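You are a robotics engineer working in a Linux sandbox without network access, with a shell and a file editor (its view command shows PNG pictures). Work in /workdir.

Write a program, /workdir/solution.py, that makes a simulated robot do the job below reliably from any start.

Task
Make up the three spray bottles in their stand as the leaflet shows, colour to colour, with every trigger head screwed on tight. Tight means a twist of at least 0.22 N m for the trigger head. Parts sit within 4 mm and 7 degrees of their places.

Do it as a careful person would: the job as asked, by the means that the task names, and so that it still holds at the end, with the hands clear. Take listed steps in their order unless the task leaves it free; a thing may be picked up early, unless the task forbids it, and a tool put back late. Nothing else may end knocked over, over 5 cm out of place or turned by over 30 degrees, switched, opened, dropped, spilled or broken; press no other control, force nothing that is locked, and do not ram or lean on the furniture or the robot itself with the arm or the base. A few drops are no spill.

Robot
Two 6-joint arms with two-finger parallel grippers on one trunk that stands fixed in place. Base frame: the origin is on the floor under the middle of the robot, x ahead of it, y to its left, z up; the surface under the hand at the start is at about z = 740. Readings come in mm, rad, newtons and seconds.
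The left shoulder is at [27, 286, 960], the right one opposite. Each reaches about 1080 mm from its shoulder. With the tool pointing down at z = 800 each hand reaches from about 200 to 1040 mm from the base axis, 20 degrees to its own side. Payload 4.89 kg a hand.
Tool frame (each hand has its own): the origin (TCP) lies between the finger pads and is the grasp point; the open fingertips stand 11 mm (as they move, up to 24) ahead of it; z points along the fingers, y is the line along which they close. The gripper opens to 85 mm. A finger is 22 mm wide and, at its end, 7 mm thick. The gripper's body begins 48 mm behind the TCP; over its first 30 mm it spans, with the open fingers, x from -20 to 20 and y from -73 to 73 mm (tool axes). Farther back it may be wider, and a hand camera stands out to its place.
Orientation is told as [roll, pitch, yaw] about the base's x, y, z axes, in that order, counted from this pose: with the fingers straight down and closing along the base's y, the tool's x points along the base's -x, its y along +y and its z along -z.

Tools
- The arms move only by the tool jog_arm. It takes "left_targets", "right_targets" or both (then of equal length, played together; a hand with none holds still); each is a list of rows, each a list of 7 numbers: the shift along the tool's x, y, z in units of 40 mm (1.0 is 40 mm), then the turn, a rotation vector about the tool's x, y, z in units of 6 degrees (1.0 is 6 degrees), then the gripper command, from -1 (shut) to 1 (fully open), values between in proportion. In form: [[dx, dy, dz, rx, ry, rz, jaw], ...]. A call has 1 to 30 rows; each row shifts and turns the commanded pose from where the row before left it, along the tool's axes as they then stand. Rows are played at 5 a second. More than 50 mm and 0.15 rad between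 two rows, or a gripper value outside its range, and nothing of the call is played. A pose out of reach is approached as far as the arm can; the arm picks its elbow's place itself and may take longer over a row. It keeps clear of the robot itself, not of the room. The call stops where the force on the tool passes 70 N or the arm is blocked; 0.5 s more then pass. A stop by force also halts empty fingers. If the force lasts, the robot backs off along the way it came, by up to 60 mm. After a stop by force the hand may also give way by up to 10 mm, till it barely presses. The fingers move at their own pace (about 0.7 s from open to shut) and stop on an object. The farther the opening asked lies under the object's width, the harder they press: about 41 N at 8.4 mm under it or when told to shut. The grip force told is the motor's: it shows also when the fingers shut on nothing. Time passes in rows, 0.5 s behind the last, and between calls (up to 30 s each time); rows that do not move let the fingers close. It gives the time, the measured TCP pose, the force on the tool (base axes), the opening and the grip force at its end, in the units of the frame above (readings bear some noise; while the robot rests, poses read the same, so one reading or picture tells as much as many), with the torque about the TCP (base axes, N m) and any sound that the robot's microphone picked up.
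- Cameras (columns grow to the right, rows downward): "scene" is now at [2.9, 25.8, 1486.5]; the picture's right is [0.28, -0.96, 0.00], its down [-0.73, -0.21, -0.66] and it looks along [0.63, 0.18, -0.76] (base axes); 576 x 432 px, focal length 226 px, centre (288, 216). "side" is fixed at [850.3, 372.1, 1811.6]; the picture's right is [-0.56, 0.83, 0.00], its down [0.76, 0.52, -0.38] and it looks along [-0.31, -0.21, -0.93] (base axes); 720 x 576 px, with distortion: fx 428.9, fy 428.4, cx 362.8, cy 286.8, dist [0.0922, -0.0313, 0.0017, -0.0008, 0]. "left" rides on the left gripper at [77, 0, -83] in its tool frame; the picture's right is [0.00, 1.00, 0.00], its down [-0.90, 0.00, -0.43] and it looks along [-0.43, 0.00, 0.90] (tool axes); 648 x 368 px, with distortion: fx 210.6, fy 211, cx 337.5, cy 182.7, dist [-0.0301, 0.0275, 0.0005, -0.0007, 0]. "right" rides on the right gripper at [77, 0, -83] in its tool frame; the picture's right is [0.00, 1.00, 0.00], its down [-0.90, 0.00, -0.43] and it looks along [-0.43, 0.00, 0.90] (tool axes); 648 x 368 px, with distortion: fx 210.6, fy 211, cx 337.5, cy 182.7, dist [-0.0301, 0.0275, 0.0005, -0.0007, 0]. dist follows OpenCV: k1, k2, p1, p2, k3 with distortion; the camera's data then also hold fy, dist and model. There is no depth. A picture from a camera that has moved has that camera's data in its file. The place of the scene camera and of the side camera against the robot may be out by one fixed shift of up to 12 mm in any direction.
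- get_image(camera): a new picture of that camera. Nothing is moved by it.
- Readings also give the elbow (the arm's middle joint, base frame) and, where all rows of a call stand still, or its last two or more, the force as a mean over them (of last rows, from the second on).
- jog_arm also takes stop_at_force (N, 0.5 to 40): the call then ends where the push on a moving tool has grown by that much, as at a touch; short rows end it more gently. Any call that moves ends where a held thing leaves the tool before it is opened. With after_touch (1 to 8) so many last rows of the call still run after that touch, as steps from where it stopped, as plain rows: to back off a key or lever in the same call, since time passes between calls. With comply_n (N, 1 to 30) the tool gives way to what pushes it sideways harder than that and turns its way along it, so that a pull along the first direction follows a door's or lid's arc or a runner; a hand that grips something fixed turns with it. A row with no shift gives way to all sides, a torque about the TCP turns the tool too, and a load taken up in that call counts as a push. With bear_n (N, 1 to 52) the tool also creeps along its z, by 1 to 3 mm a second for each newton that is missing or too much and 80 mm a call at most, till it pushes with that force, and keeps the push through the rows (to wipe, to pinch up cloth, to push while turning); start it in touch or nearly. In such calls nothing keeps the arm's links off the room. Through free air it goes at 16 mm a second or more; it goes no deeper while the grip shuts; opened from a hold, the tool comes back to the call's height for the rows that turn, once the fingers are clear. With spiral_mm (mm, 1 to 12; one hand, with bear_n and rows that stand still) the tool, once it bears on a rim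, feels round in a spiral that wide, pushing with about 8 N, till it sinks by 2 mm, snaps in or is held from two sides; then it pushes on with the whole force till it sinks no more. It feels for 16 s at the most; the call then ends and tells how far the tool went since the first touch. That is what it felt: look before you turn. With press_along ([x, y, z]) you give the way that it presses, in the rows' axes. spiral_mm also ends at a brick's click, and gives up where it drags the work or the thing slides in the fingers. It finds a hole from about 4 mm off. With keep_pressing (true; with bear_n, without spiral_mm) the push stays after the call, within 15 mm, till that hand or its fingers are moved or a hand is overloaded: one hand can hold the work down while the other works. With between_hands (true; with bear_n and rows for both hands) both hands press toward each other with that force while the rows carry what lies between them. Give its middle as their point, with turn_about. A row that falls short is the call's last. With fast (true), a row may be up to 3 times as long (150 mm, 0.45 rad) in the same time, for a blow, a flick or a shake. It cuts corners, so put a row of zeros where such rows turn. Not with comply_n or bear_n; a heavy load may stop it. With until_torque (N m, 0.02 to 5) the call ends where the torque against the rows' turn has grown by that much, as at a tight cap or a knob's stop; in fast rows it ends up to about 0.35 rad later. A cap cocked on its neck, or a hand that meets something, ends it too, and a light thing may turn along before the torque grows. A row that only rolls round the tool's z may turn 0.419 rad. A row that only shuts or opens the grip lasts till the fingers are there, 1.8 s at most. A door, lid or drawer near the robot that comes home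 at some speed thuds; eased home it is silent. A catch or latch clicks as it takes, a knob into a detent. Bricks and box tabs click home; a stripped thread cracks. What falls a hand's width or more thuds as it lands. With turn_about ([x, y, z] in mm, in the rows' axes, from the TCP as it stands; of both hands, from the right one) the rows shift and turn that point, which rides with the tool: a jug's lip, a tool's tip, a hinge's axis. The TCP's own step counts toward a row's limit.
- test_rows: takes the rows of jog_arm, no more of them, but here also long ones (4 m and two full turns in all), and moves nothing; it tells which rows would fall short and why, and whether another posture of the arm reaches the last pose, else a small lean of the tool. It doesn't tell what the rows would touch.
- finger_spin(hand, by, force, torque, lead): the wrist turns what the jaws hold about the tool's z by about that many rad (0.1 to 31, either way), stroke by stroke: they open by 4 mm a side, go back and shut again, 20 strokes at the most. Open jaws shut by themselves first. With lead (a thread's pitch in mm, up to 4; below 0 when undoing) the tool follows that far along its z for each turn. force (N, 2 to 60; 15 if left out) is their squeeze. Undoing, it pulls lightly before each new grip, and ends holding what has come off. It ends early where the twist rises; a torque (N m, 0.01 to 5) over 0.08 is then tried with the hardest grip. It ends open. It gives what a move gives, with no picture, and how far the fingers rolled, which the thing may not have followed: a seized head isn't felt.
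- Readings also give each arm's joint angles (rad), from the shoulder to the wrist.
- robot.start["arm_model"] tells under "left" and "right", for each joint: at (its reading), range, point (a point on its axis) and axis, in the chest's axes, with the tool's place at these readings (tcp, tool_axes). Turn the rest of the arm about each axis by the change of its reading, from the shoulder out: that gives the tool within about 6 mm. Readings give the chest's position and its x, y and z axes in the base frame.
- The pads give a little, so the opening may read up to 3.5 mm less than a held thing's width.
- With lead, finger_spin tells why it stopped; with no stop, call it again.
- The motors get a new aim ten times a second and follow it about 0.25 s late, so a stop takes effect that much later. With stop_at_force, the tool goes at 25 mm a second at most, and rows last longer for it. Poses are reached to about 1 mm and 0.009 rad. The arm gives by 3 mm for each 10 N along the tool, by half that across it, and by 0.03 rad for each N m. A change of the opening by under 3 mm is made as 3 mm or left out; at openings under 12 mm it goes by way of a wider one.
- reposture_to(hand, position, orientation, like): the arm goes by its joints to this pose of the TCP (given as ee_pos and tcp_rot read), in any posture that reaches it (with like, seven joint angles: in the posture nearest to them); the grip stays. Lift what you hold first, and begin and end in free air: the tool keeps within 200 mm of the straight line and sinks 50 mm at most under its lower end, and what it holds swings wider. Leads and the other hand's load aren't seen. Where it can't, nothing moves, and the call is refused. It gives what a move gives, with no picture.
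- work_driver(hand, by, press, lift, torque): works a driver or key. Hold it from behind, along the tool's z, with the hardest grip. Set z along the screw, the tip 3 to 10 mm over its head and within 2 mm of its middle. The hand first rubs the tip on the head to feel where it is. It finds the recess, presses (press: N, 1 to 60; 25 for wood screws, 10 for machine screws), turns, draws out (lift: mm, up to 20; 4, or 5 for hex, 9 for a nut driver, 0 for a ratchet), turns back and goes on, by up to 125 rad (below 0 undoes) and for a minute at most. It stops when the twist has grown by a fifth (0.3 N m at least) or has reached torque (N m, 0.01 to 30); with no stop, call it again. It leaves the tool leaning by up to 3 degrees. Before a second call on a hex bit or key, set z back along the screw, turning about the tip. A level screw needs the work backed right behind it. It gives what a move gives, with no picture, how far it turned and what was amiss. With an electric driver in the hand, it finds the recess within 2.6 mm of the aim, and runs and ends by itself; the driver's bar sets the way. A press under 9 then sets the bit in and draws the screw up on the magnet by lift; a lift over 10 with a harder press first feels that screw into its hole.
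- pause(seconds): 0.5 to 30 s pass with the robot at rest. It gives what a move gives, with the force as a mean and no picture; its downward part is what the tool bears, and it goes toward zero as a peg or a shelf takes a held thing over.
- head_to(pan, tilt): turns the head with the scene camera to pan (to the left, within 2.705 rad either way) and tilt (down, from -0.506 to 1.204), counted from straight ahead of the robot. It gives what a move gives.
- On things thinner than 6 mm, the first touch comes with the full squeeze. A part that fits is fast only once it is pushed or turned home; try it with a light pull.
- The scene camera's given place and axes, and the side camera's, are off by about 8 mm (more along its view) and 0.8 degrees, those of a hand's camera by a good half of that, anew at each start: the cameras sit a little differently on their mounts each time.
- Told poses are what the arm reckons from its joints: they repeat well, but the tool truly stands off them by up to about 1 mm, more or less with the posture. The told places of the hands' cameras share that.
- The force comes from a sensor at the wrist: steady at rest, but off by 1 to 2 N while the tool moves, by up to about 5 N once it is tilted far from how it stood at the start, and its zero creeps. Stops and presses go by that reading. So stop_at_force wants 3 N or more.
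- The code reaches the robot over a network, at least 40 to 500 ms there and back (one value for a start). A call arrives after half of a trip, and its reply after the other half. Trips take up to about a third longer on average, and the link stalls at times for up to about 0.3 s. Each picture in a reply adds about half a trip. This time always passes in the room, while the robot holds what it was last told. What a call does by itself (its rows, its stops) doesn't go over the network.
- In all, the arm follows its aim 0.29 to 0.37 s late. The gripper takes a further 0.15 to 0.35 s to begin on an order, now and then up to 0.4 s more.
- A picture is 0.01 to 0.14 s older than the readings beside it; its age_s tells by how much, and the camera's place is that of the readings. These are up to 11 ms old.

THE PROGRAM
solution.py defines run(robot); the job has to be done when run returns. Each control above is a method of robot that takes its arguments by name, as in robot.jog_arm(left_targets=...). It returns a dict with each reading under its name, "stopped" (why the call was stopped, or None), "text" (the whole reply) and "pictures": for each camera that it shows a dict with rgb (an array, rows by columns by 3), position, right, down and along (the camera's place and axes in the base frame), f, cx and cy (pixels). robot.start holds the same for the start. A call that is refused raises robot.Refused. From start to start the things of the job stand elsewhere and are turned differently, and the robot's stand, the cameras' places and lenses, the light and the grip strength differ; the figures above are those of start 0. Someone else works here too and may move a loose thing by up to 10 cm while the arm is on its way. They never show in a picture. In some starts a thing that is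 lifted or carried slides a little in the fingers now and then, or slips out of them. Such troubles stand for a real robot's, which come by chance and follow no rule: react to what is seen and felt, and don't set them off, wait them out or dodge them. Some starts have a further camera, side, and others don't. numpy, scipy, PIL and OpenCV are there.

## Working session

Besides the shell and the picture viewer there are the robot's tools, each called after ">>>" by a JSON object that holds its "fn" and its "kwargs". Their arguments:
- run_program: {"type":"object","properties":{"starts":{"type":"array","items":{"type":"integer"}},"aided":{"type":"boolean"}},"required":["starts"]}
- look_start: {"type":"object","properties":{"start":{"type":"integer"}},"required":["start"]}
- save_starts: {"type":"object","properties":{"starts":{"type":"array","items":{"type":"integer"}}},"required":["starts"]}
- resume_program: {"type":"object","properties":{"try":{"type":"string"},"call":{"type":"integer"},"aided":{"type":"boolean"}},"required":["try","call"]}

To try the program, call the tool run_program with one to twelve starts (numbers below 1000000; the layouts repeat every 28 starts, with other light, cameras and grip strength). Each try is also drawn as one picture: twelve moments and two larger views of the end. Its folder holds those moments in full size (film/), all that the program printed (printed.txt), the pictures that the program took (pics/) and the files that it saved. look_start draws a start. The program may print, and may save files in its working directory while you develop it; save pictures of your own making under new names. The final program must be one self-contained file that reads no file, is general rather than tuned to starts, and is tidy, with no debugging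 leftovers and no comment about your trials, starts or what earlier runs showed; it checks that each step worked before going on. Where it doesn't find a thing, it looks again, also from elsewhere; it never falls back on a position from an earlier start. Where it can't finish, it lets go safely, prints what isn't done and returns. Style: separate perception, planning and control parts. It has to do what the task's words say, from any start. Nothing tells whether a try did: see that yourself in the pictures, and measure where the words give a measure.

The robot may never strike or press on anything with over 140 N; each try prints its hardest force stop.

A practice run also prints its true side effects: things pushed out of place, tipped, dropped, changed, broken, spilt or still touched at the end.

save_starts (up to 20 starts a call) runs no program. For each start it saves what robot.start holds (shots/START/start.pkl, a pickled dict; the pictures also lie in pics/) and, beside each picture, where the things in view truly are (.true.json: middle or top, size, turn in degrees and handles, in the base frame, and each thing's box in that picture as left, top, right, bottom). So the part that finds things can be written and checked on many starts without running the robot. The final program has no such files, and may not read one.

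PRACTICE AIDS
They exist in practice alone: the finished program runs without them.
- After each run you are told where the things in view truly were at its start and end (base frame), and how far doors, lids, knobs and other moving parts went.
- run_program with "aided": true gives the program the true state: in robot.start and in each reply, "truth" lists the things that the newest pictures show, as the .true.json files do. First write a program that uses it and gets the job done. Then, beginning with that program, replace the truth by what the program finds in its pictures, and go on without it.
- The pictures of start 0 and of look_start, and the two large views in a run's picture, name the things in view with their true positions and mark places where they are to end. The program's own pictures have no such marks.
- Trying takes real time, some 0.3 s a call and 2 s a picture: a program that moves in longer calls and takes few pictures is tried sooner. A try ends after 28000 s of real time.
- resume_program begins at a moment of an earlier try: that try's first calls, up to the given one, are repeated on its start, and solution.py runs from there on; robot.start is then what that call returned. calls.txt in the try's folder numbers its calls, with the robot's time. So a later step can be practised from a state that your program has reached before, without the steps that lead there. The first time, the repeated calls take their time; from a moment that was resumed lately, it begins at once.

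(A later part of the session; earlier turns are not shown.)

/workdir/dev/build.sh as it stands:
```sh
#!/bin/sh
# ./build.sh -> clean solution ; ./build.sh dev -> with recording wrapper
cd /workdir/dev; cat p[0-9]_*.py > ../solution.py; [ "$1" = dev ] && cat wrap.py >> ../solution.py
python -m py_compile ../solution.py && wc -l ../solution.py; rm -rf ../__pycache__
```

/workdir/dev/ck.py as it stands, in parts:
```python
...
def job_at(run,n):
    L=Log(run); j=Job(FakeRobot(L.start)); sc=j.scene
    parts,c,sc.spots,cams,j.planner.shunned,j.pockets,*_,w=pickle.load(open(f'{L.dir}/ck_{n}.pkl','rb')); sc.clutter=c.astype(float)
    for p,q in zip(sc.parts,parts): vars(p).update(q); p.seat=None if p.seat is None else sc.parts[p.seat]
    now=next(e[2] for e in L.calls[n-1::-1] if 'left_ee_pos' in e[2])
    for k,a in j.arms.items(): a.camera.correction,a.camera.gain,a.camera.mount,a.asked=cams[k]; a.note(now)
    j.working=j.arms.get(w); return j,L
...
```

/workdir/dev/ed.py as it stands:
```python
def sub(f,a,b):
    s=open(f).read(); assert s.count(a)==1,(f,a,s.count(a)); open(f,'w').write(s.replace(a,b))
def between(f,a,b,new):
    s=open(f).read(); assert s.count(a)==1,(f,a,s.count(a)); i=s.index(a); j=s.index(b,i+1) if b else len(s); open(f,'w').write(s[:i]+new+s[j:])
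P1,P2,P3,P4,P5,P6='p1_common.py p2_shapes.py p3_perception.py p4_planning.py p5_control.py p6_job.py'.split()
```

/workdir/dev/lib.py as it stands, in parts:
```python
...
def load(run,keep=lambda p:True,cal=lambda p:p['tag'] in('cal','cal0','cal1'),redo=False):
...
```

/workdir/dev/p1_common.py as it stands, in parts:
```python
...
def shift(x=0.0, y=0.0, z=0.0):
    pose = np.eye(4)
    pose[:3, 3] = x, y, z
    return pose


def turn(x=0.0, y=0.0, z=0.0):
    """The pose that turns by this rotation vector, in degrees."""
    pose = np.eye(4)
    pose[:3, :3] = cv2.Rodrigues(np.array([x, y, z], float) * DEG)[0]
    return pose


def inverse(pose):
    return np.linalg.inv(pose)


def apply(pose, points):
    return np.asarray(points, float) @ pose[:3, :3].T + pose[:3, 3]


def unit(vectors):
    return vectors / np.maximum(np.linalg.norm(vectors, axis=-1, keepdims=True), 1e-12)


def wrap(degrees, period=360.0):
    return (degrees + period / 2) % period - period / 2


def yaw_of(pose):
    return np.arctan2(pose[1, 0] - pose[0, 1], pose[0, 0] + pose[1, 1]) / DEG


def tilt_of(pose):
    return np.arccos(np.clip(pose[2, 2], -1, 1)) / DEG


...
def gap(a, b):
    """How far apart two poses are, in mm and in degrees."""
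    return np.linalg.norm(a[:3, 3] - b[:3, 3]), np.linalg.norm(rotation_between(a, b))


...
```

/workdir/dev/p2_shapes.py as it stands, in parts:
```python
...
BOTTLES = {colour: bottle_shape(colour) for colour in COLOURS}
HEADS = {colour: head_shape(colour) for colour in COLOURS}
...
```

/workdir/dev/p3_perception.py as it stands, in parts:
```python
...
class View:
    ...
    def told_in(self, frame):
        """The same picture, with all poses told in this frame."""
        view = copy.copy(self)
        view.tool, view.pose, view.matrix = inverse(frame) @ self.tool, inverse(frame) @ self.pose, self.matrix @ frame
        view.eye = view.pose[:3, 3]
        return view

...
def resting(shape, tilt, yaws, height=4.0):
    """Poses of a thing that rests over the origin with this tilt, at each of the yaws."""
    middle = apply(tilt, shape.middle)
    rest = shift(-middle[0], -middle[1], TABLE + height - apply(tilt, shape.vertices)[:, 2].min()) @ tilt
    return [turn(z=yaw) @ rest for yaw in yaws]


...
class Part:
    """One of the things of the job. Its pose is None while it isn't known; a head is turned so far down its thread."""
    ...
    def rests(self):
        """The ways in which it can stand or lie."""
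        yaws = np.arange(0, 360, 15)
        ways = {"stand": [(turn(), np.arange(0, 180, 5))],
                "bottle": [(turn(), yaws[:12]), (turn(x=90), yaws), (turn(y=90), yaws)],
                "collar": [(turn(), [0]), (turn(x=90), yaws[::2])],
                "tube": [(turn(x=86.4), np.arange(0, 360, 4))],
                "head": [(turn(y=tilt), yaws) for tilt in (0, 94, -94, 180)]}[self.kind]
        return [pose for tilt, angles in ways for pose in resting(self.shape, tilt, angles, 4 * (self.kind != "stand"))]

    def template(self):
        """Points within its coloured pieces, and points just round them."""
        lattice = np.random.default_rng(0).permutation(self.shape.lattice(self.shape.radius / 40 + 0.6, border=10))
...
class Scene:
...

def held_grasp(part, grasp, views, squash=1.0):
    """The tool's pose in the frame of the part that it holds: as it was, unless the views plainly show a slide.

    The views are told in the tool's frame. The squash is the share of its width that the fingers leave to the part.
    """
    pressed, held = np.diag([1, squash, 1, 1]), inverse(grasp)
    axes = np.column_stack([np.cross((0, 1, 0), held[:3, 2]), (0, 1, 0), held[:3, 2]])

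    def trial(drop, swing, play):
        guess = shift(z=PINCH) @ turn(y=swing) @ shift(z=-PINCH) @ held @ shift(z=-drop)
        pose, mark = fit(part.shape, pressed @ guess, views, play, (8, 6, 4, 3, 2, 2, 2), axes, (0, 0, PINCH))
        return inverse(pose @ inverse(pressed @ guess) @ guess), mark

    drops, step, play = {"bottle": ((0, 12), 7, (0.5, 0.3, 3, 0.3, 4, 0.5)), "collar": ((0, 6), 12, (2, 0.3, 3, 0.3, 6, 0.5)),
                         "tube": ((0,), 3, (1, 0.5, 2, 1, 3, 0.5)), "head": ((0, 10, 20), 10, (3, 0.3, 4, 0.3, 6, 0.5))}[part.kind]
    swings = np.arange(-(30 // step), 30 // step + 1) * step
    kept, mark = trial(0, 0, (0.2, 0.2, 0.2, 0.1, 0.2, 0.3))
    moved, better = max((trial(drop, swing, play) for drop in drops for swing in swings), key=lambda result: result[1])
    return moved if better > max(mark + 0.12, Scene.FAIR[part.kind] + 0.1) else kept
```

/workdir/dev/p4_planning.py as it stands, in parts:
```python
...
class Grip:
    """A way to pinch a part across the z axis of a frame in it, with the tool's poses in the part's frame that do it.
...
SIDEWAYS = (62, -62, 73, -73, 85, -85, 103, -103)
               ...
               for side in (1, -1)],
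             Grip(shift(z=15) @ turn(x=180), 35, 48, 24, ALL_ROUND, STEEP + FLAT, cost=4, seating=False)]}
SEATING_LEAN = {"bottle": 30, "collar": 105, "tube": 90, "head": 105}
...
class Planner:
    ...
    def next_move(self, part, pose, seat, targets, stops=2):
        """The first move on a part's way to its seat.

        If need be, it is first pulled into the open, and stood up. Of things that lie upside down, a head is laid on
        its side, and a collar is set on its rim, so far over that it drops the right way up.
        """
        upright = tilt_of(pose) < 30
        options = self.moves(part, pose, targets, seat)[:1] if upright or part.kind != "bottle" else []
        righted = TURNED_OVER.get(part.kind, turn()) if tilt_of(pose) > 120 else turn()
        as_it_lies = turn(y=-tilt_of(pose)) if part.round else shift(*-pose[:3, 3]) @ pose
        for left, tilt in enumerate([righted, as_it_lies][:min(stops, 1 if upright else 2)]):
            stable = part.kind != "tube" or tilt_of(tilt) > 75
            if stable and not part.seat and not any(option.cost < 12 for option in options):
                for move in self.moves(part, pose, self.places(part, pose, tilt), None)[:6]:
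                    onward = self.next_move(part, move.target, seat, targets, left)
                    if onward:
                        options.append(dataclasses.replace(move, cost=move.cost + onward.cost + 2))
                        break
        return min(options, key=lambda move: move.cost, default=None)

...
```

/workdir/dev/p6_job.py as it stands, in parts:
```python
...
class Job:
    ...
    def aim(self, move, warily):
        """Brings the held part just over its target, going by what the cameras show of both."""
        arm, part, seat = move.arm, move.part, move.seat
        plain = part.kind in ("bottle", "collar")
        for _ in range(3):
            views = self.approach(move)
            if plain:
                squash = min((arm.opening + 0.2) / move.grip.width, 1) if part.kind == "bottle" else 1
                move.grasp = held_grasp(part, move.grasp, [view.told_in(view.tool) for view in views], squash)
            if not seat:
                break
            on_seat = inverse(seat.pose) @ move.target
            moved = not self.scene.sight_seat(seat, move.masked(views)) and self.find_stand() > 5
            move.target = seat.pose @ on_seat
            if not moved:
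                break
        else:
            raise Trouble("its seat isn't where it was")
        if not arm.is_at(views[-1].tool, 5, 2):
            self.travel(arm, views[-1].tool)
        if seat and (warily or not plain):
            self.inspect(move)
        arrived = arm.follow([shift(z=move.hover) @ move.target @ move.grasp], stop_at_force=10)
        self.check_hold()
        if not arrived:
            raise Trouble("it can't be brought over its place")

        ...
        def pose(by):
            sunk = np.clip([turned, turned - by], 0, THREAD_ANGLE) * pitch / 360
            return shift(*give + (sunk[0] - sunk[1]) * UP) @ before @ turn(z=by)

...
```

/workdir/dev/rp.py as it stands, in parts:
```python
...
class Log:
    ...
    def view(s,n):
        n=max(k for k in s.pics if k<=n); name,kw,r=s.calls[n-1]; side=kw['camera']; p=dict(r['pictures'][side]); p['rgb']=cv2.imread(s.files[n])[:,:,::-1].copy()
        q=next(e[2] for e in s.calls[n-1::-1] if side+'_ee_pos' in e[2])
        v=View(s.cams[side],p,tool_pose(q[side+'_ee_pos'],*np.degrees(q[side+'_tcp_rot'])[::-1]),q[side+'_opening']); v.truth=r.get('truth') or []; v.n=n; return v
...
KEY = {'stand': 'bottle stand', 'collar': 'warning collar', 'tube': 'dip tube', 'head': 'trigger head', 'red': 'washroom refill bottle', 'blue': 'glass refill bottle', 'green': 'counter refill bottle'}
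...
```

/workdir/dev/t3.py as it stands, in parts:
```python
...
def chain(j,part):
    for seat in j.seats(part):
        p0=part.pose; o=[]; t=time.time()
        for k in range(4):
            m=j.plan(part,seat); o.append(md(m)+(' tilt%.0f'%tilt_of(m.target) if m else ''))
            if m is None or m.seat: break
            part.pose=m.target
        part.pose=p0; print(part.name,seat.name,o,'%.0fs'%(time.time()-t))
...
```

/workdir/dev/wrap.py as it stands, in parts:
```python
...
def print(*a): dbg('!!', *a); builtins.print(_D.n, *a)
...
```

```bash
cd /workdir/dev; python - <<'E'
from ed import *
sub(P3,'"bottle": ((0, 12), 7, (0.5, 0.3, 3, 0.3, 4, 0.5))','"bottle": ((0, 12), 7, (0.5, 0.3, 3, 0.3, 4, 5))')
E
cat > t5.py <<'E'
from rp import *
for run in sys.argv[1:]:
    L=Log(run)
    for q in L.notes:
        if q['kind']!='bottle' or not q['a']: continue
        V=[L.view(n) for n in [k for k in L.pics if k<=q['n']][-len(q['views']):]]
        part=Part('bottle',q['colour'],BOTTLES[q['colour']])
        r=held_grasp(part,q['grasp'],[v.told_in(v.tool) for v in V],*q['a'])
        T=[t for t in V[-1].truth if t['name']==KEY[q['colour']]]
        if not T: continue
        P=q['tool']@inverse(r); P0=q['tool']@inverse(q['grasp'])
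        print(run[4:],q['n'],q['colour'],'moved' if gap(r,q['grasp'])[1]>0.8 else '', 'yaw err before %.1f after %.1f'%(wrap(yaw_of(P0)-T[0]['yaw'],180),wrap(yaw_of(P)-T[0]['yaw'],180)),(apply(P,part.shape.middle)-T[0]['centre']).round(1),'t %.0f/%.0f'%(tilt_of(P),T[0]['tilt']))
E
(OMP_NUM_THREADS=1 python t5.py 029_start35 029_start39 029_start55 029_start40 > /tmp/a.txt &  OMP_NUM_THREADS=1 python t5.py 029_start33 029_start34 029_start31 024_start32 024_start50 > /tmp/b.txt; wait); cat /tmp/a.txt /tmp/b.txt
```

```text
start35 166 red  yaw err before -0.1 after -0.2 [ 0.2  0.1 -1.9] t 0/0
start35 198 green moved yaw err before -0.1 after -5.3 [ 0.6  0.8 -1.2] t 0/0
start35 228 blue  yaw err before 0.9 after 0.9 [-1.1  0.2 -0. ] t 0/0
start35 260 blue moved yaw err before -6.0 after 1.7 [ 0.2 -0.2 -0.3] t 1/0
start35 268 blue moved yaw err before -5.8 after 2.0 [-0.7 -0.1 -1.1] t 1/0
start35 286 blue moved yaw err before -5.9 after 1.6 [ 0.3  0.6 -1.2] t 1/1
start35 319 blue moved yaw err before -9.8 after -0.1 [ 0.3 -0.1 -0.8] t 2/1
start35 351 blue moved yaw err before -11.9 after -2.9 [-0.7  0.4 -0.6] t 3/3
start35 382 blue  yaw err before -3.9 after -3.7 [ 0.   2.1 -0.2] t 1/0
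start39 152 red moved yaw err before -0.0 after -2.8 [0.5 0.8 0.3] t 1/1
start39 183 blue  yaw err before -0.5 after -0.4 [-0.2  0.5 -0. ] t 0/0
start39 215 green  yaw err before -82.1 after -82.1 [ 0.2 -0.   1.6] t 90/90
start39 246 green  yaw err before -1.9 after -2.1 [ 0.4  0.3 -0. ] t 0/1
start39 277 green  yaw err before -0.7 after -0.7 [ 0.4  0.3 -1.1] t 0/0
start55 146 red  yaw err before -0.7 after -0.6 [ 0.9 -0.4  0.1] t 0/1
start55 174 blue moved yaw err before 71.9 after 73.3 [ 0.6  0.2 -0.6] t 89/89
start55 202 blue moved yaw err before 0.8 after 1.6 [  1.1   1.2 -10.2] t 1/1
start55 233 blue  yaw err before -0.9 after -0.7 [0.7 0.7 0.1] t 0/1
start55 265 green  yaw err before -1.8 after -1.8 [-0.7 -0.7 -0.4] t 0/1
start55 298 green  yaw err before 0.0 after -0.0 [ 0.4 -1.  -1. ] t 0/1
start40 146 red  yaw err before -0.5 after -0.5 [ 0.5 -0.7  0.2] t 0/1
start40 178 green  yaw err before -0.8 after -0.6 [-0.6 -0.6 -0.5] t 0/1
start40 209 blue moved yaw err before 1.2 after 1.9 [0.6 0.6 1.4] t 0/1
start40 239 blue  yaw err before 0.4 after 0.3 [ 0.3 -0.9 -0.4] t 0/0
start33 146 red  yaw err before 0.2 after 0.1 [ 0.4  0.3 -1.6] t 0/1
start33 177 blue  yaw err before -0.4 after -0.5 [-0.4  0.2 -0.8] t 0/1
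start33 210 green  yaw err before -0.3 after -0.5 [-1.   0.6 -0.6] t 0/0
start34 153 red  yaw err before 0.4 after 0.5 [-0.   1.1 -2.4] t 0/0
start34 186 blue moved yaw err before -0.3 after 1.3 [ 0.3  1.5 -2.7] t 0/0
start34 220 green moved yaw err before -4.5 after -0.7 [ 0.1  0.5 -3.3] t 0/0
start31 160 red moved yaw err before -0.2 after 1.6 [2.  0.2 2. ] t 1/0
start31 192 blue moved yaw err before -0.2 after 3.2 [ 1.3 -0.7 -1.2] t 1/0
start31 227 green  yaw err before -0.2 after -0.2 [-0.   1.5 -1.4] t 0/0
```

```bash
cd /workdir/dev; cat > t6.py <<'E'
from lib import *
rows=[]
for d in sorted(glob.glob('/workdir/runs/02[2-9]_*')):
    if not os.path.exists(d+'/log.pkl') or os.path.exists(d+'/base.txt'): continue
    log=pickle.load(open(d+'/log.pkl','rb')); truth=[]; last=-99
    for e in log:
        if e[0]=='get_image': truth=e[2].get('truth') or []
        if e[0]=='held' and e[1]['kind']=='bottle' and e[1]['a']:
            q=e[1]; T=[t for t in truth if t['name']=={'red':'washroom refill bottle','blue':'glass refill bottle','green':'counter refill bottle'}[q['colour']]]
            if T and T[0]['tilt']<10 and q['n']>last+20:
                P0=q['tool']@inverse(q['grasp']); y=q['grasp'][:3,1]
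                rows.append((round(np.degrees(np.arctan2(-y[0],y[1]))%180),round(wrap(yaw_of(P0)-T[0]['yaw'],180),1),round(180-tilt_of(q['grasp'])),round(q['a'][0],2),d[-11:]))
            last=q['n']
import collections
D=collections.defaultdict(list)
for r in rows: D[r[0]%180].append('%.1f(L%d)'%(r[1],r[2]))
for k in sorted(D): print(k,' '.join(D[k]))
E
python t6.py
```

```text
0 -0.2(L0) 0.2(L0) -0.4(L0) -3.9(L0) -0.8(L0)
15 -0.3(L0) -0.0(L0) 0.8(L45)
30 -0.7(L0)
45 -0.5(L0) 0.4(L0)
59 -9.8(L0) -11.9(L0)
60 -6.0(L0)
75 0.9(L75) 1.2(L60) -1.8(L30)
90 -0.7(L0)
120 -4.5(L0) -0.1(L0) 0.0(L0)
135 -0.3(L0) -0.5(L0) -0.9(L0)
150 -0.1(L0) -1.9(L75)
165 -0.2(L0) -0.2(L0) 0.4(L0)
```

```bash
cd /workdir/dev; python - <<'E'
from ed import *
sub(P3,'''def held_grasp(part, grasp, views, squash=1.0):''','''def held_grasp(part, grasp, views, squash=1.0, spin=0.5):''')
sub(P3,'''    The views are told in the tool's frame. The squash is the share of its width that the fingers leave to the part.
''','''    The views are told in the tool's frame. The squash is the share of its width that the fingers leave to the part,
    and the spin is how far it may have turned about its own axis.
''')
between(P3,'''    drops, step, play = {''','''    swings = ''','''    drops, step, play = {"bottle": ((0, 12), 7, (0.5, 0.3, 3, 0.3, 4)), "collar": ((0, 6), 12, (2, 0.3, 3, 0.3, 6)),
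                         "tube": ((0,), 3, (1, 0.5, 2, 1, 3)), "head": ((0, 10, 20), 10, (3, 0.3, 4, 0.3, 6))}[part.kind]
''')
sub(P3,"trial(drop, swing, play) for drop","trial(drop, swing, (*play, spin)) for drop")
sub(P6,'''                move.grasp = held_grasp(part, move.grasp, [view.told_in(view.tool) for view in views], squash)''','''                own_views = [view.told_in(view.tool) for view in views]
                move.grasp = held_grasp(part, move.grasp, own_views, squash, 5 if warily else 0.5)''')
E
cat > t7.py <<'E'
from lib import *
S=HEADS['red']; H=ConvexHull(S.vertices); P=S.vertices[H.vertices]
vol=[ConvexHull(p).volume for p in S.pieces]; com=np.average(S.middles,axis=0,weights=vol); print(com)
rng=np.random.default_rng(0); res=[]
for com in (com,np.array([0,-5,33.])):
  res=[]
  for k in range(300):
    d=unit(rng.normal(size=3)); h=lambda d:((P-com)@d.T).max(0)
    for s in [.05]*150+[.01]*60:
        c=unit(d+s*unit(rng.normal(size=(12,3)))); v=h(c)
        if v.min()<h(d): d=c[v.argmin()]
    for r in res:
        if r[0]@d>0.99: r[1]+=1; break
    else: res.append([d,1,h(d)])
  for r in sorted(res,key=lambda r:-r[1]): print('down',r[0],r[1],'h %.1f'%r[2])
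  print()
E
python t7.py
```

```text
[-0.   -7.6  39.97]
down [-1.    0.    0.08] 114 h 15.9
down [ 1.   -0.    0.08] 102 h 15.9
down [ 0. -0.  1.] 43 h 26.7
down [ 0.  0. -1.] 21 h 40.0
down [0.   0.78 0.63] 9 h 37.0
down [ 0.    0.95 -0.3 ] 8 h 35.9
down [-0.   -0.99 -0.15] 3 h 54.0

down [1.   0.   0.08] 110 h 16.5
down [-1.   -0.    0.08] 108 h 16.4
down [-0. -0. -1.] 31 h 33.0
down [-0. -0.  1.] 29 h 33.7
down [-0.    0.95 -0.3 ] 15 h 31.3
down [-0.   -0.99 -0.15] 4 h 55.6
down [-0.    0.78  0.63] 3 h 39.4
```

```bash
cd /workdir/dev; python - <<'E'
from ed import *
sub(P3,'''        """The ways in which it can stand or lie."""''','''        """The ways in which it can stand or lie; what has been dropped may also lean or rest on an end."""''')
sub(P3,'''for tilt in (0, 94, -94, 180)]}[self.kind]
''','''for tilt in (0, 94, -94, 180)]}[self.kind]
        if self.dropped:
            tilts = {"tube": (24, 33, 42, 51, 60, 69, 78, 96), "head": (-72, -129, 81)}.get(self.kind, ())
            ways += [(turn(x=tilt), ways[0][1]) for tilt in tilts]
''')
sub(P4,'''             Grip(shift(z=15) @ turn(x=180)''','''             Grip(shift(0, -10, 44), 28, 44, 14, (90, 270), SIDEWAYS, cost=6),
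             Grip(shift(z=15) @ turn(x=180)''')
sub(P4,'''        as_it_lies = turn(y=-tilt_of(pose)) if part.round else shift(*-pose[:3, 3]) @ pose
''','''        as_it_lies = {"tube": turn(y=-86.4), "collar": turn(y=-tilt_of(pose))}.get(part.kind, shift(*-pose[:3, 3]) @ pose)
''')
E
cat > t4.py <<'E'
from t3 import *
j,L=job_at('029_start34',741); c=j.scene.heads['blue']; j.planner.shunned=[]
for tl in (-72,-129,81):
  for yaw in (0,130,250):
    c.pose=shift(713,-205)@resting(c.shape,turn(x=tl),[yaw],0)[0]; print(tl,yaw,end=' '); chain(j,c)
j,L=job_at('024_start50',565); c=[c for c in j.scene.tubes if not c.done][0]; j.planner.shunned=[]; m=c.middle
for tl in (30,50,70):
  for yaw in (0,130,250):
    c.pose=shift(*m[:2])@resting(c.shape,turn(x=tl),[yaw],0)[0]; print(tl,yaw,end=' '); chain(j,c)
E
OMP_NUM_THREADS=1 python t4.py; ./build.sh dev
```

```text
-72 0 blue head blue bottle ['r g7 L61 c8.6 tilt0'] 1s
-72 130 blue head blue bottle ['r g0 L30 c1.7 tilt0'] 0s
-72 250 blue head blue bottle ['r g7 L61 c8.4 tilt0'] 0s
-129 0 blue head blue bottle ['r g8 L164 c17.2 ->[ 738 -197] tilt129', 'r g8 L150 c10.8 ->[405 -30] tilt94', 'r g2 L61 c3.1 tilt0'] 5s
-129 130 blue head blue bottle ['r g7 L85 c9.3 tilt0'] 0s
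-129 250 blue head blue bottle ['r g8 L180 c15.4 ->[ 642 -149] tilt129', 'r g7 L85 c9.4 tilt0'] 2s
81 0 blue head blue bottle ['r g0 L30 c6.4 tilt0'] 0s
81 130 blue head blue bottle ['r g7 L61 c8.1 tilt0'] 0s
81 250 blue head blue bottle ['r g0 L30 c1.4 tilt0'] 0s
30 0 tube blue bottle ['r g0 L0 c0.5 tilt0'] 1s
30 130 tube blue bottle ['l g0 L0 c0.7 tilt0'] 1s
30 250 tube blue bottle ['r g0 L0 c0.5 tilt0'] 1s
50 0 tube blue bottle ['r g0 L0 c0.6 tilt0'] 1s
50 130 tube blue bottle ['l g0 L30 c1.1 tilt0'] 1s
50 250 tube blue bottle ['r g0 L30 c1.3 tilt0'] 1s
70 0 tube blue bottle ['r g0 L15 c0.8 tilt0'] 1s
70 130 tube blue bottle ['r g2 L88 c5.3 tilt0'] 0s
70 250 tube blue bottle ['r g2 L75 c4.3 tilt0'] 0s
2042 ../solution.py
```

>>> {"fn": "run_program", "kwargs": {"starts": [33,34,38,41,42,43,44,45], "aided": true}}

```text
start 33: the program ran to its end; ended at 1454 s after 925 calls; force stops 0; side effects: none; picture: runs/030_start33/film.png
truly, at the start (base frame, mm): bottle stand middle [509.0, 220.0, 763.0], turned -92.0 degrees; washroom refill bottle middle [435.0, 555.0, 834.0], turned -90.0 degrees; warning collar middle [276.0, 538.0, 751.0], turned -93.0 degrees; dip tube middle [343.0, -193.0, 835.0], turned -89.0 degrees; glass refill bottle middle [571.0, 471.0, 834.0], turned -32.0 degrees; warning collar middle [278.0, 420.0, 751.0], turned -162.0 degrees; dip tube middle [438.0, -190.0, 835.0], turned -89.0 degrees; counter refill bottle middle [364.0, 194.0, 826.0], turned 172.0 degrees; warning collar middle [271.0, 605.0, 750.0], turned -78.0 degrees; dip tube middle [533.0, -188.0, 835.0], turned -89.0 degrees; trigger head middle [633.0, -171.0, 757.0], turned -29.0 degrees; trigger head middle [295.0, -31.0, 762.0], turned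 115.0 degrees; trigger head middle [436.0, -84.0, 782.0], turned -179.0 degrees; cistern block box middle [650.0, -280.0, 781.0], turned -96.0 degrees; cistern block box middle [560.0, -285.0, 781.0], turned -86.0 degrees; spray leaflet middle [734.0, 172.0, 873.0], turned -98.0 degrees
truly, at the end (base frame, mm): bottle stand middle [509.0, 220.0, 763.0], turned -92.0 degrees; washroom refill bottle middle [514.0, 334.0, 839.0], turned -93.0 degrees; warning collar middle [505.0, 105.0, 899.0], turned -108.0 degrees; dip tube middle [506.0, 105.0, 854.0], turned -64.0 degrees; glass refill bottle middle [432.0, 225.0, 786.0], turned -106.0 degrees; warning collar middle [514.0, 335.0, 899.0], turned -89.0 degrees; dip tube middle [514.0, 335.0, 854.0], turned -40.0 degrees; counter refill bottle middle [505.0, 104.0, 839.0], turned 87.0 degrees; warning collar middle [489.0, 212.0, 801.0], turned 89.0 degrees; dip tube middle [453.0, 225.0, 783.0], turned -99.0 degrees; trigger head middle [498.0, 334.0, 940.0], turned -92.0 degrees; trigger head middle [535.0, 217.0, 817.0], turned -175.0 degrees; trigger head middle [488.0, 105.0, 940.0], turned -91.0 degrees; bleach ticket middle [486.0, 822.0, 771.0], turned -90.0 degrees; toilet cleaner ticket middle [534.0, 822.0, 771.0], turned -90.0 degrees; small floor cleaner bottle middle [616.0, 840.0, 829.0], turned -100.0 degrees
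truly, parts that move: yellow display tray left inner wall turns from 90 (shut) to 0 (open) degrees: 0 at the start, 0 to 0 on the way, 0 at the end; yellow display tray left front ear turns from 90 (shut) to 0 (open) degrees: 0 at the start, 0 to 0 on the way, 0 at the end; yellow display tray front wall turns from 90 (shut) to 0 (open) degrees: 0 at the start, 0 to 0 on the way, 0 at the end; yellow display tray right front ear turns from 90 (shut) to 0 (open) degrees: 0 at the start, 0 to 0 on the way, 0 at the end; yellow display tray left back ear turns from 90 (shut) to 0 (open) degrees: 0 at the start, 0 to 0 on the way, 0 at the end
730 blue head: it isn't plainly on its seat; trying again
923 Giving up: the blue head is nowhere to be seen
925 Not done: blue head
calls 925 robot s 1454 real s 2142

start 34: the program ran to its end; ended at 1393 s after 839 calls; force stops 0; side effects: none; picture: runs/030_start34/film.png
truly, at the start (base frame, mm): bottle stand middle [541.0, 118.0, 763.0], turned 100.0 degrees; washroom refill bottle middle [485.0, 455.0, 834.0], turned -90.0 degrees; warning collar middle [407.0, 197.0, 745.0], turned 175.0 degrees; dip tube middle [379.0, -272.0, 835.0], turned -94.0 degrees; glass refill bottle middle [808.0, 481.0, 826.0], turned -159.0 degrees; warning collar middle [429.0, 538.0, 745.0], turned 104.0 degrees; dip tube middle [474.0, -279.0, 835.0], turned -94.0 degrees; counter refill bottle middle [316.0, 265.0, 826.0], turned -79.0 degrees; warning collar middle [525.0, 536.0, 745.0], turned -43.0 degrees; dip tube middle [569.0, -286.0, 835.0], turned -94.0 degrees; trigger head middle [301.0, 19.0, 757.0], turned 163.0 degrees; trigger head middle [672.0, -258.0, 757.0], turned 116.0 degrees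; trigger head middle [482.0, -173.0, 782.0], turned 176.0 degrees; cistern block box middle [610.0, -385.0, 781.0], turned -86.0 degrees; cistern block box middle [700.0, -380.0, 781.0], turned -96.0 degrees; yellow display tray left front ear middle [561.0, -539.0, 741.0], turned to 0.0 degrees (shut 90.0, open 0.0)
truly, at the end (base frame, mm): bottle stand middle [541.0, 118.0, 763.0], turned 100.0 degrees; washroom refill bottle middle [561.0, 5.0, 839.0], turned -80.0 degrees; warning collar middle [560.0, 5.0, 899.0], turned 158.0 degrees; dip tube middle [561.0, 6.0, 854.0], turned -66.0 degrees; glass refill bottle middle [541.0, 118.0, 839.0], turned 101.0 degrees; warning collar middle [522.0, 231.0, 899.0], turned 54.0 degrees; dip tube middle [521.0, 231.0, 854.0], turned -35.0 degrees; counter refill bottle middle [521.0, 231.0, 839.0], turned -81.0 degrees; warning collar middle [540.0, 118.0, 899.0], turned -78.0 degrees; dip tube middle [541.0, 119.0, 854.0], turned -54.0 degrees; trigger head middle [577.0, 8.0, 940.0], turned 100.0 degrees; trigger head middle [557.0, 121.0, 940.0], turned 97.0 degrees; trigger head middle [537.0, 234.0, 940.0], turned 100.0 degrees; bleach ticket middle [536.0, 722.0, 771.0], turned -90.0 degrees; bathroom cleaner ticket middle [536.0, 818.0, 771.0], turned -90.0 degrees; toilet cleaner ticket middle [584.0, 722.0, 771.0], turned -90.0 degrees
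truly, parts that move: yellow display tray left front ear turns from 90 (shut) to 0 (open) degrees: 0 at the start, 0 to 0 on the way, 0 at the end; yellow display tray left inner wall turns from 90 (shut) to 0 (open) degrees: 0 at the start, 0 to 0 on the way, 0 at the end; yellow display tray front wall turns from 90 (shut) to 0 (open) degrees: 0 at the start, 0 to 0 on the way, 0 at the end
286 collar: it slipped out of the fingers; trying again
839 All three bottles are made up.
calls 839 robot s 1392 real s 2228

start 38: the program ran to its end; ended at 2381 s after 1253 calls; force stops 0; side effects: none; picture: runs/030_start38/film.png
truly, at the start (base frame, mm): bottle stand middle [590.0, 151.0, 763.0], turned -99.0 degrees; washroom refill bottle middle [584.0, 429.0, 834.0], turned -166.0 degrees; warning collar middle [466.0, 253.0, 745.0], turned -140.0 degrees; dip tube middle [415.0, -213.0, 835.0], turned -91.0 degrees; glass refill bottle middle [816.0, 430.0, 772.0], turned -97.0 degrees; warning collar middle [352.0, 352.0, 745.0], turned 47.0 degrees; dip tube middle [510.0, -214.0, 835.0], turned -91.0 degrees; counter refill bottle middle [474.0, 607.0, 826.0], turned -48.0 degrees; warning collar middle [469.0, 351.0, 751.0], turned 51.0 degrees; dip tube middle [605.0, -215.0, 835.0], turned -91.0 degrees; trigger head middle [421.0, 126.0, 757.0], turned 48.0 degrees; trigger head middle [360.0, -114.0, 762.0], turned 176.0 degrees; trigger head middle [522.0, -109.0, 782.0], turned -86.0 degrees; cistern block box middle [660.0, -335.0, 781.0], turned -86.0 degrees; cistern block box middle [750.0, -330.0, 781.0], turned -96.0 degrees; yellow display tray left inner wall middle [705.0, -430.0, 741.0], turned to 0.0 degrees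 (shut 90.0, open 0.0)
truly, at the end (base frame, mm): bottle stand middle [590.0, 151.0, 763.0], turned -99.0 degrees; washroom refill bottle middle [615.0, 357.0, 779.0], turned 105.0 degrees; warning collar middle [573.0, 37.0, 899.0], turned -158.0 degrees; dip tube middle [591.0, 151.0, 854.0], turned -59.0 degrees; glass refill bottle middle [590.0, 151.0, 839.0], turned -100.0 degrees; warning collar middle [670.0, 384.0, 768.0], turned 73.0 degrees; dip tube middle [630.0, 361.0, 766.0], turned 107.0 degrees; counter refill bottle middle [573.0, 37.0, 839.0], turned -99.0 degrees; warning collar middle [590.0, 151.0, 899.0], turned 52.0 degrees; dip tube middle [573.0, 36.0, 854.0], turned -68.0 degrees; trigger head middle [703.0, 417.0, 760.0], turned 39.0 degrees; trigger head middle [574.0, 154.0, 940.0], turned -99.0 degrees; trigger head middle [556.0, 40.0, 940.0], turned -99.0 degrees; bleach ticket middle [586.0, 772.0, 771.0], turned -90.0 degrees
truly, parts that move: yellow display tray left inner wall turns from 90 (shut) to 0 (open) degrees: 0 at the start, 0 to 0 on the way, 0 at the end; yellow display tray left front ear turns from 90 (shut) to 0 (open) degrees: 0 at the start, 0 to 0 on the way, 0 at the end
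617 red head: no way there; trying again
671 red head: the stand can't be made out; trying again
857 red head: the stand can't be made out; trying again
912 red head: the stand can't be made out; trying again
968 red head: the stand can't be made out; trying again
1023 red head: the stand can't be made out; trying again
1077 red head: the stand can't be made out; trying again
1132 red head: the stand can't be made out; trying again
1188 red head: the stand can't be made out; trying again
1243 red head: the stand can't be made out; trying again
1251 Giving up: the heads could not all be fitted
1253 Not done: red head
calls 1253 robot s 2380 real s 3890

start 41: the program ran to its end; ended at 1268 s after 792 calls; force stops 0; side effects: none; picture: runs/030_start41/film.png
truly, at the start (base frame, mm): bottle stand middle [448.0, 158.0, 763.0], turned -90.0 degrees; washroom refill bottle middle [422.0, 505.0, 834.0], turned -84.0 degrees; warning collar middle [325.0, 33.0, 745.0], turned 113.0 degrees; dip tube middle [335.0, -211.0, 835.0], turned -87.0 degrees; glass refill bottle middle [627.0, 519.0, 826.0], turned 78.0 degrees; warning collar middle [552.0, 352.0, 750.0], turned -32.0 degrees; dip tube middle [430.0, -205.0, 835.0], turned -87.0 degrees; counter refill bottle middle [310.0, 223.0, 826.0], turned 117.0 degrees; warning collar middle [313.0, 566.0, 750.0], turned 156.0 degrees; dip tube middle [525.0, -200.0, 835.0], turned -87.0 degrees; trigger head middle [351.0, -293.0, 757.0], turned 93.0 degrees; trigger head middle [272.0, -125.0, 762.0], turned 28.0 degrees; trigger head middle [424.0, -99.0, 782.0], turned -177.0 degrees; cistern block box middle [560.0, -335.0, 781.0], turned -86.0 degrees; spray leaflet middle [744.0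, 148.0, 873.0], turned -81.0 degrees; cistern block box middle [650.0, -330.0, 781.0], turned -96.0 degrees
truly, at the end (base frame, mm): bottle stand middle [448.0, 158.0, 763.0], turned -90.0 degrees; washroom refill bottle middle [448.0, 272.0, 839.0], turned -90.0 degrees; warning collar middle [449.0, 44.0, 899.0], turned 89.0 degrees; dip tube middle [449.0, 43.0, 854.0], turned -71.0 degrees; glass refill bottle middle [448.0, 157.0, 839.0], turned 89.0 degrees; warning collar middle [449.0, 158.0, 899.0], turned -60.0 degrees; dip tube middle [448.0, 157.0, 854.0], turned -63.0 degrees; counter refill bottle middle [448.0, 42.0, 839.0], turned 93.0 degrees; warning collar middle [448.0, 272.0, 899.0], turned 74.0 degrees; dip tube middle [448.0, 272.0, 854.0], turned -44.0 degrees; trigger head middle [431.0, 272.0, 940.0], turned -89.0 degrees; trigger head middle [431.0, 157.0, 940.0], turned -89.0 degrees; trigger head middle [432.0, 43.0, 940.0], turned -93.0 degrees; bleach ticket middle [486.0, 772.0, 771.0], turned -90.0 degrees; small floor cleaner bottle middle [616.0, 790.0, 829.0], turned -100.0 degrees; bathroom cleaner ticket middle [486.0, 868.0, 771.0], turned -90.0 degrees
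truly, parts that move: yellow display tray left inner wall turns from 90 (shut) to 0 (open) degrees: 0 at the start, 0 to 0 on the way, 0 at the end; yellow display tray left front ear turns from 90 (shut) to 0 (open) degrees: 0 at the start, 0 to 0 on the way, 0 at the end; yellow display tray front wall turns from 90 (shut) to 0 (open) degrees: 0 at the start, 0 to 0 on the way, 0 at the end; yellow display tray right front ear turns from 90 (shut) to 0 (open) degrees: 0 at the start, 0 to 0 on the way, 0 at the end
792 All three bottles are made up.
calls 792 robot s 1268 real s 1948

start 42: the program ran to its end; ended at 1344 s after 855 calls; force stops 0; side effects: none; picture: runs/030_start42/film.png
truly, at the start (base frame, mm): bottle stand middle [601.0, 51.0, 763.0], turned -91.0 degrees; washroom refill bottle middle [535.0, 405.0, 834.0], turned -90.0 degrees; warning collar middle [419.0, 178.0, 745.0], turned 141.0 degrees; dip tube middle [400.0, -319.0, 835.0], turned -90.0 degrees; glass refill bottle middle [577.0, 506.0, 826.0], turned -10.0 degrees; warning collar middle [386.0, 435.0, 753.0], turned -105.0 degrees; dip tube middle [495.0, -319.0, 835.0], turned -90.0 degrees; counter refill bottle middle [823.0, 459.0, 826.0], turned 105.0 degrees; warning collar middle [688.0, 311.0, 753.0], turned 80.0 degrees; dip tube middle [590.0, -319.0, 835.0], turned -90.0 degrees; trigger head middle [338.0, -127.0, 758.0], turned 95.0 degrees; trigger head middle [411.0, 25.0, 757.0], turned 48.0 degrees; trigger head middle [495.0, -212.0, 782.0], turned -180.0 degrees; spray leaflet middle [796.0, 28.0, 873.0], turned -93.0 degrees; cistern block box middle [660.0, -435.0, 781.0], turned -86.0 degrees; yellow display tray left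 front ear middle [611.0, -589.0, 741.0], turned to 0.0 degrees (shut 90.0, open 0.0)
truly, at the end (base frame, mm): bottle stand middle [601.0, 51.0, 763.0], turned -91.0 degrees; washroom refill bottle middle [602.0, 166.0, 839.0], turned -91.0 degrees; warning collar middle [601.0, 53.0, 899.0], turned 119.0 degrees; dip tube middle [601.0, 166.0, 854.0], turned -37.0 degrees; glass refill bottle middle [601.0, 52.0, 839.0], turned -92.0 degrees; warning collar middle [601.0, 166.0, 899.0], turned -136.0 degrees; dip tube middle [598.0, -64.0, 854.0], turned -62.0 degrees; counter refill bottle middle [599.0, -64.0, 839.0], turned 88.0 degrees; warning collar middle [598.0, -65.0, 899.0], turned 35.0 degrees; dip tube middle [601.0, 52.0, 854.0], turned -69.0 degrees; trigger head middle [585.0, 166.0, 940.0], turned -91.0 degrees; trigger head middle [585.0, 52.0, 940.0], turned -90.0 degrees; trigger head middle [582.0, -64.0, 940.0], turned -91.0 degrees; bathroom cleaner ticket middle [586.0, 768.0, 771.0], turned -90.0 degrees; bleach ticket middle [586.0, 672.0, 771.0], turned -90.0 degrees
truly, parts that move: yellow display tray left front ear turns from 90 (shut) to 0 (open) degrees: 0 at the start, 0 to 0 on the way, 0 at the end
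685 blue head: it has been moved; trying again
855 All three bottles are made up.
calls 855 robot s 1344 real s 2121

start 43: the program ran to its end; ended at 1570 s after 908 calls; force stops 0; side effects: none; picture: runs/030_start43/film.png
truly, at the start (base frame, mm): bottle stand middle [461.0, 180.0, 763.0], turned 21.0 degrees; washroom refill bottle middle [485.0, 555.0, 834.0], turned -90.0 degrees; warning collar middle [359.0, 488.0, 753.0], turned -56.0 degrees; dip tube middle [377.0, -143.0, 835.0], turned -94.0 degrees; glass refill bottle middle [596.0, 425.0, 834.0], turned 37.0 degrees; warning collar middle [636.0, 653.0, 745.0], turned -11.0 degrees; dip tube middle [472.0, -149.0, 835.0], turned -94.0 degrees; counter refill bottle middle [449.0, 348.0, 826.0], turned -140.0 degrees; warning collar middle [685.0, 516.0, 745.0], turned -125.0 degrees; dip tube middle [567.0, -155.0, 835.0], turned -94.0 degrees; trigger head middle [644.0, -98.0, 762.0], turned -25.0 degrees; trigger head middle [283.0, -162.0, 760.0], turned -125.0 degrees; trigger head middle [479.0, -43.0, 782.0], turned 176.0 degrees; cistern block box middle [610.0, -285.0, 781.0], turned -86.0 degrees; cistern block box middle [700.0, -280.0, 781.0], turned -96.0 degrees; yellow display tray left inner wall middle [655.0, -381.0, 741.0], turned to 0.0 degrees (shut 90.0, open 0.0)
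truly, at the end (base frame, mm): bottle stand middle [461.0, 180.0, 763.0], turned 21.0 degrees; washroom refill bottle middle [353.0, 139.0, 839.0], turned -160.0 degrees; warning collar middle [353.0, 139.0, 899.0], turned -129.0 degrees; dip tube middle [353.0, 139.0, 854.0], turned -68.0 degrees; glass refill bottle middle [461.0, 181.0, 839.0], turned 20.0 degrees; warning collar middle [462.0, 181.0, 899.0], turned -73.0 degrees; dip tube middle [461.0, 180.0, 854.0], turned -61.0 degrees; counter refill bottle middle [569.0, 221.0, 839.0], turned -159.0 degrees; warning collar middle [570.0, 222.0, 899.0], turned -137.0 degrees; dip tube middle [569.0, 222.0, 854.0], turned -41.0 degrees; trigger head middle [359.0, 124.0, 940.0], turned 22.0 degrees; trigger head middle [467.0, 165.0, 940.0], turned 21.0 degrees; trigger head middle [575.0, 206.0, 940.0], turned 21.0 degrees; bleach ticket middle [536.0, 822.0, 771.0], turned -90.0 degrees; toilet cleaner ticket middle [584.0, 822.0, 771.0], turned -90.0 degrees; small floor cleaner bottle middle [666.0, 840.0, 829.0], turned -100.0 degrees
truly, parts that move: yellow display tray left inner wall turns from 90 (shut) to 0 (open) degrees: 0 at the start, 0 to 0 on the way, 0 at the end; yellow display tray left front ear turns from 90 (shut) to 0 (open) degrees: 0 at the start, 0 to 0 on the way, 0 at the end; yellow display tray right front ear turns from 90 (shut) to 0 (open) degrees: 0 at the start, 0 to 0 on the way, 0 at the end
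335 tube: it isn't between the fingers; trying again
355 tube: it isn't between the fingers; trying again
432 tube: no way there; trying again
458 tube: no way there; trying again
487 tube: no way there; trying again
908 All three bottles are made up.
calls 908 robot s 1570 real s 2338

start 44: the program ran to its end; ended at 1291 s after 804 calls; force stops 0; side effects: none; picture: runs/030_start44/film.png
truly, at the start (base frame, mm): bottle stand middle [550.0, 102.0, 763.0], turned -89.0 degrees; washroom refill bottle middle [535.0, 455.0, 834.0], turned -90.0 degrees; warning collar middle [456.0, 280.0, 745.0], turned -69.0 degrees; dip tube middle [396.0, -246.0, 835.0], turned -93.0 degrees; glass refill bottle middle [378.0, 238.0, 826.0], turned -62.0 degrees; warning collar middle [596.0, 555.0, 745.0], turned -130.0 degrees; dip tube middle [491.0, -251.0, 835.0], turned -93.0 degrees; counter refill bottle middle [659.0, 271.0, 826.0], turned 107.0 degrees; warning collar middle [690.0, 407.0, 752.0], turned 102.0 degrees; dip tube middle [586.0, -256.0, 835.0], turned -93.0 degrees; trigger head middle [342.0, -329.0, 757.0], turned -102.0 degrees; trigger head middle [532.0, -305.0, 762.0], turned -93.0 degrees; trigger head middle [496.0, -145.0, 782.0], turned 177.0 degrees; cistern block box middle [660.0, -385.0, 781.0], turned -86.0 degrees; cistern block box middle [750.0, -380.0, 781.0], turned -96.0 degrees; yellow display tray left inner wall middle [705.0, -480.0, 741.0], turned to 0.0 degrees (shut 90.0, open 0.0)
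truly, at the end (base frame, mm): bottle stand middle [550.0, 102.0, 763.0], turned -89.0 degrees; washroom refill bottle middle [548.0, 218.0, 839.0], turned -90.0 degrees; warning collar middle [551.0, 102.0, 899.0], turned -94.0 degrees; dip tube middle [548.0, 217.0, 854.0], turned -40.0 degrees; glass refill bottle middle [551.0, 103.0, 839.0], turned -90.0 degrees; warning collar middle [549.0, 217.0, 899.0], turned -162.0 degrees; dip tube middle [551.0, 103.0, 854.0], turned -57.0 degrees; counter refill bottle middle [552.0, -13.0, 839.0], turned 92.0 degrees; warning collar middle [553.0, -13.0, 899.0], turned 80.0 degrees; dip tube middle [552.0, -14.0, 854.0], turned -62.0 degrees; trigger head middle [532.0, 218.0, 940.0], turned -89.0 degrees; trigger head middle [534.0, 103.0, 940.0], turned -89.0 degrees; trigger head middle [535.0, -13.0, 940.0], turned -90.0 degrees; bleach ticket middle [586.0, 722.0, 771.0], turned -90.0 degrees; bathroom cleaner ticket middle [586.0, 818.0, 771.0], turned -90.0 degrees
truly, parts that move: yellow display tray left inner wall turns from 90 (shut) to 0 (open) degrees: 0 at the start, 0 to 0 on the way, 0 at the end; yellow display tray left front ear turns from 90 (shut) to 0 (open) degrees: 0 at the start, 0 to 0 on the way, 0 at the end
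804 All three bottles are made up.
calls 804 robot s 1291 real s 1996

start 45: the program ran to its end; ended at 1451 s after 903 calls; force stops 0; side effects: none; picture: runs/030_start45/film.png
truly, at the start (base frame, mm): bottle stand middle [536.0, 177.0, 763.0], turned -91.0 degrees; washroom refill bottle middle [515.0, 524.0, 834.0], turned -91.0 degrees; warning collar middle [355.0, 294.0, 745.0], turned 172.0 degrees; dip tube middle [408.0, -181.0, 835.0], turned -91.0 degrees; glass refill bottle middle [752.0, 479.0, 762.0], turned 84.0 degrees; warning collar middle [391.0, 209.0, 745.0], turned -132.0 degrees; dip tube middle [503.0, -183.0, 835.0], turned -91.0 degrees; counter refill bottle middle [366.0, 399.0, 834.0], turned -160.0 degrees; warning collar middle [472.0, 635.0, 745.0], turned -112.0 degrees; dip tube middle [598.0, -185.0, 835.0], turned -91.0 degrees; trigger head middle [621.0, 17.0, 757.0], turned 25.0 degrees; trigger head middle [413.0, -72.0, 782.0], turned -45.0 degrees; trigger head middle [506.0, -76.0, 782.0], turned 179.0 degrees; cistern block box middle [660.0, -285.0, 781.0], turned -86.0 degrees; spray leaflet middle [835.0, 243.0, 873.0], turned -84.0 degrees; yellow display tray left front ear middle [611.0, -439.0, 741.0], turned to 0.0 degrees (shut 90.0, open 0.0)
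truly, at the end (base frame, mm): bottle stand middle [536.0, 177.0, 763.0], turned -91.0 degrees; washroom refill bottle middle [538.0, 292.0, 839.0], turned -92.0 degrees; warning collar middle [536.0, 178.0, 899.0], turned 153.0 degrees; dip tube middle [533.0, 63.0, 854.0], turned -58.0 degrees; glass refill bottle middle [537.0, 177.0, 839.0], turned 88.0 degrees; warning collar middle [533.0, 62.0, 899.0], turned -139.0 degrees; dip tube middle [537.0, 177.0, 854.0], turned -68.0 degrees; counter refill bottle middle [533.0, 62.0, 839.0], turned 89.0 degrees; warning collar middle [539.0, 292.0, 899.0], turned -152.0 degrees; dip tube middle [538.0, 292.0, 854.0], turned -51.0 degrees; trigger head middle [522.0, 292.0, 940.0], turned -91.0 degrees; trigger head middle [521.0, 178.0, 940.0], turned -92.0 degrees; trigger head middle [517.0, 62.0, 940.0], turned -91.0 degrees; bleach ticket middle [586.0, 822.0, 771.0], turned -90.0 degrees
truly, parts that move: yellow display tray left front ear turns from 90 (shut) to 0 (open) degrees: 0 at the start, 0 to 0 on the way, 0 at the end; yellow display tray left inner wall turns from 90 (shut) to 0 (open) degrees: 0 at the start, 0 to 0 on the way, 0 at the end
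202 blue bottle: no room to take it; trying again
903 All three bottles are made up.
calls 903 robot s 1451 real s 2239
```

```bash
cd /workdir; echo 33; awk '$1>=640 && $1<=735' runs/030_start33/dbg.txt | grep -v "still" | cut -c1-160 | awk '!/twist 1.2|twist -2.5|twist -1.0/ || NR%4==0' | tail -42; echo 38;  awk '$1>=560 && $1<=672' runs/030_start38/dbg.txt | grep -v "still\|twist" | cut -c1-200
```

```text
33
640 1028   twist -175.8 yaw 108.3 turned 175.1 Tz 0.020 F [-2.1 -0.5  3.2] dz -0.0 o 27.6
655 1087   twist -179.4 yaw -72.2 turned 715.6 Tz 0.040 F [-2.  -0.5  3.4] dz 0.4 o 28.1
663 1105   twist -2.5 yaw -82.0 turned 725.4 Tz 0.060 F [ 0.4  0.3 -0.1] dz 0.5 o 28.1
667 1109   twist -2.5 yaw -92.0 turned 735.4 Tz 0.160 F [0.2 0.2 0. ] dz 0.5 o 28.1
671 1113   twist -1.0 yaw -95.5 turned 738.9 Tz 0.310 F [ 0.5  0.3 -0.1] dz 0.5 o 28.1
674 1117   twist 5.6 yaw -92.5 turned 735.9 Tz -0.010 F [ 0.4  0.3 -0.4] dz 0.7 o 28.1
677 1119  sits True 0.58 [499.9 334.8 937.9] y-92 t0 err [ 1.9  0.8 -2.1] (y-92 t0)
677 1119 SCREWED red head turned 740.8 True [499.9 334.8 937.9] y-92 t0 err [ 1.9  0.8 -2.1] (y-92 t0)
677 1119 CK blue head
685 1132 close blue head True 0.61 [296.6 -31.1 762.4] y-67 t103 err [ 1.6 -0.1  0.4] (y115 t105)
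689 1141 PICK blue head right g2 L62 cost 3.4 -> blue bottle 
707 1172  seat blue bottle True 0.50 [508.2 221.  839.3] y88 t0 err [-0.8  1.   0.3] (y-92 t0)
715 1180  frame 0.17 [0. 0. 0.] sight [ 0.12 -0.96 -0.26] y [-0.09  1.    0.  ]
715 1180  held 0.40 0.42 (22 fits) d [0.3 0.  0.1] [-0.2 -0.  -0.1] [ 508.   235.3 1012.5] y-174 t0 err [-0.  -0.7  0.5] (y-167 t7)
719 1190   jog r 19 {'stop_at_force': 5.0} [497.6, 219.9, 937.1] yaw 5.4 F [4.8, -1.4, 0.3] Tz 0.19 o 34.3 stopped in row 19 (right hand): the force on the tool
719 1190  put o 34.3 rel target [ 1.5 -0.1  0.7]
722 1193  sits False 0.06 [506.8 236.5 946.4] y-174 t0 err [ 61.8   0.5 -23.6] (y-162 t22)
730 1199  sits False 0.09 [506.8 236.5 946.4] y-174 t0 err [  8.8 -97.5   6.4] (y-92 t0)
730 1199 !! blue head: it isn't plainly on its seat; trying again
730 1199 FIND blue head [508. 221. 940.]
38
583 1166  sits True 0.54 [556.4  39.3 938.2] y-100 t0 err [ 0.4 -0.7 -1.8] (y-99 t0)
583 1166 SCREWED green head turned 740.3 True [556.4  39.3 938.2] y-100 t0 err [ 0.4 -0.7 -1.8] (y-99 t0)
583 1166 CK red head
591 1178 close red head True 0.64 [420.  126.2 756.5] y-133 t94 err [-1.   0.2 -0.5] (y48 t94)
592 1178 PICK red head left g2 L62 cost 3.1 -> red bottle 
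609 1212  seat red bottle True 0.66 [607.3 263.9 838.7] y81 t0 err [-0.7 -0.1 -0.3] (y-100 t0)
616 1223  frame 0.56 [ 0.9 -0.5  0.4] sight [ 0.57  0.77 -0.28] y [-0.89 -0.45  0.  ]
616 1223  held 0.41 0.48 (22 fits) d [-0.1  0.2  0.2] [0.2 0.2 0. ] [ 593.7  257.  1013.4] y-63 t0 err [ 0.7 -0.  -1.6] (y-63 t1)
617 1223 test_rows right hand would fall short: row 6, 7, 8, 9, 10, 11, 12, 13, 14, 15 (row 6: the arm would meet the other arm; short by 35.0 mm and 0.052 rad; another posture of the arm reaches the 
617 1223 !! red head: no way there; trying again
618 1223 test_rows right hand would fall short: row 6, 7, 8, 9, 10, 11, 12, 13, 14, 15 (row 6: the arm would meet the other arm; short by 35.0 mm and 0.052 rad; another posture of the arm reaches the 
619 1223 test_rows right hand would fall short: row 6, 7, 8, 9, 10, 11, 12, 13, 14, 15 (row 6: the arm would meet the other arm; short by 35.0 mm and 0.052 rad; another posture of the arm reaches the 
620 1232   jog l 27 {'stop_at_force': 4} [613.3, 252.7, 934.2] yaw 117.0 F [1.7, 0.0, 3.2] Tz 0.24 o 34.6 stopped in row 15 (left hand): the force on the tool changed 
622 1235 CK red head
632 1253 close red head True 0.81 0.79 [592.6 257.1 943.7] y-62 t0 err [-0.4  1.1 -2.3] (y-63 t0)
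633 1253 PICK red head left g0 L0 cost 0.1 -> red bottle 
650 1286  seat red bottle False 0.11 [607.3 263.9 838.7] y81 t0 err [ -0.7  -0.1 -69.3] (y-128 t0)
657 1294 close stand False 0.42 0.42 (17 fits) [590.  150.8 762.3] y-99 t0 err [-0.  -0.2 -0.7] (y-99 t0)
664 1303 close stand False 0.42 0.43 (18 fits) [590.  150.8 762.3] y-99 t0 err [-0.  -0.2 -0.7] (y-99 t0)
671 1312 close stand False 0.43 0.43 (20 fits) [590.  150.8 762.3] y-99 t0 err [-0.  -0.2 -0.7] (y-99 t0)
671 1312 !! red head: the stand can't be made out; trying again
```

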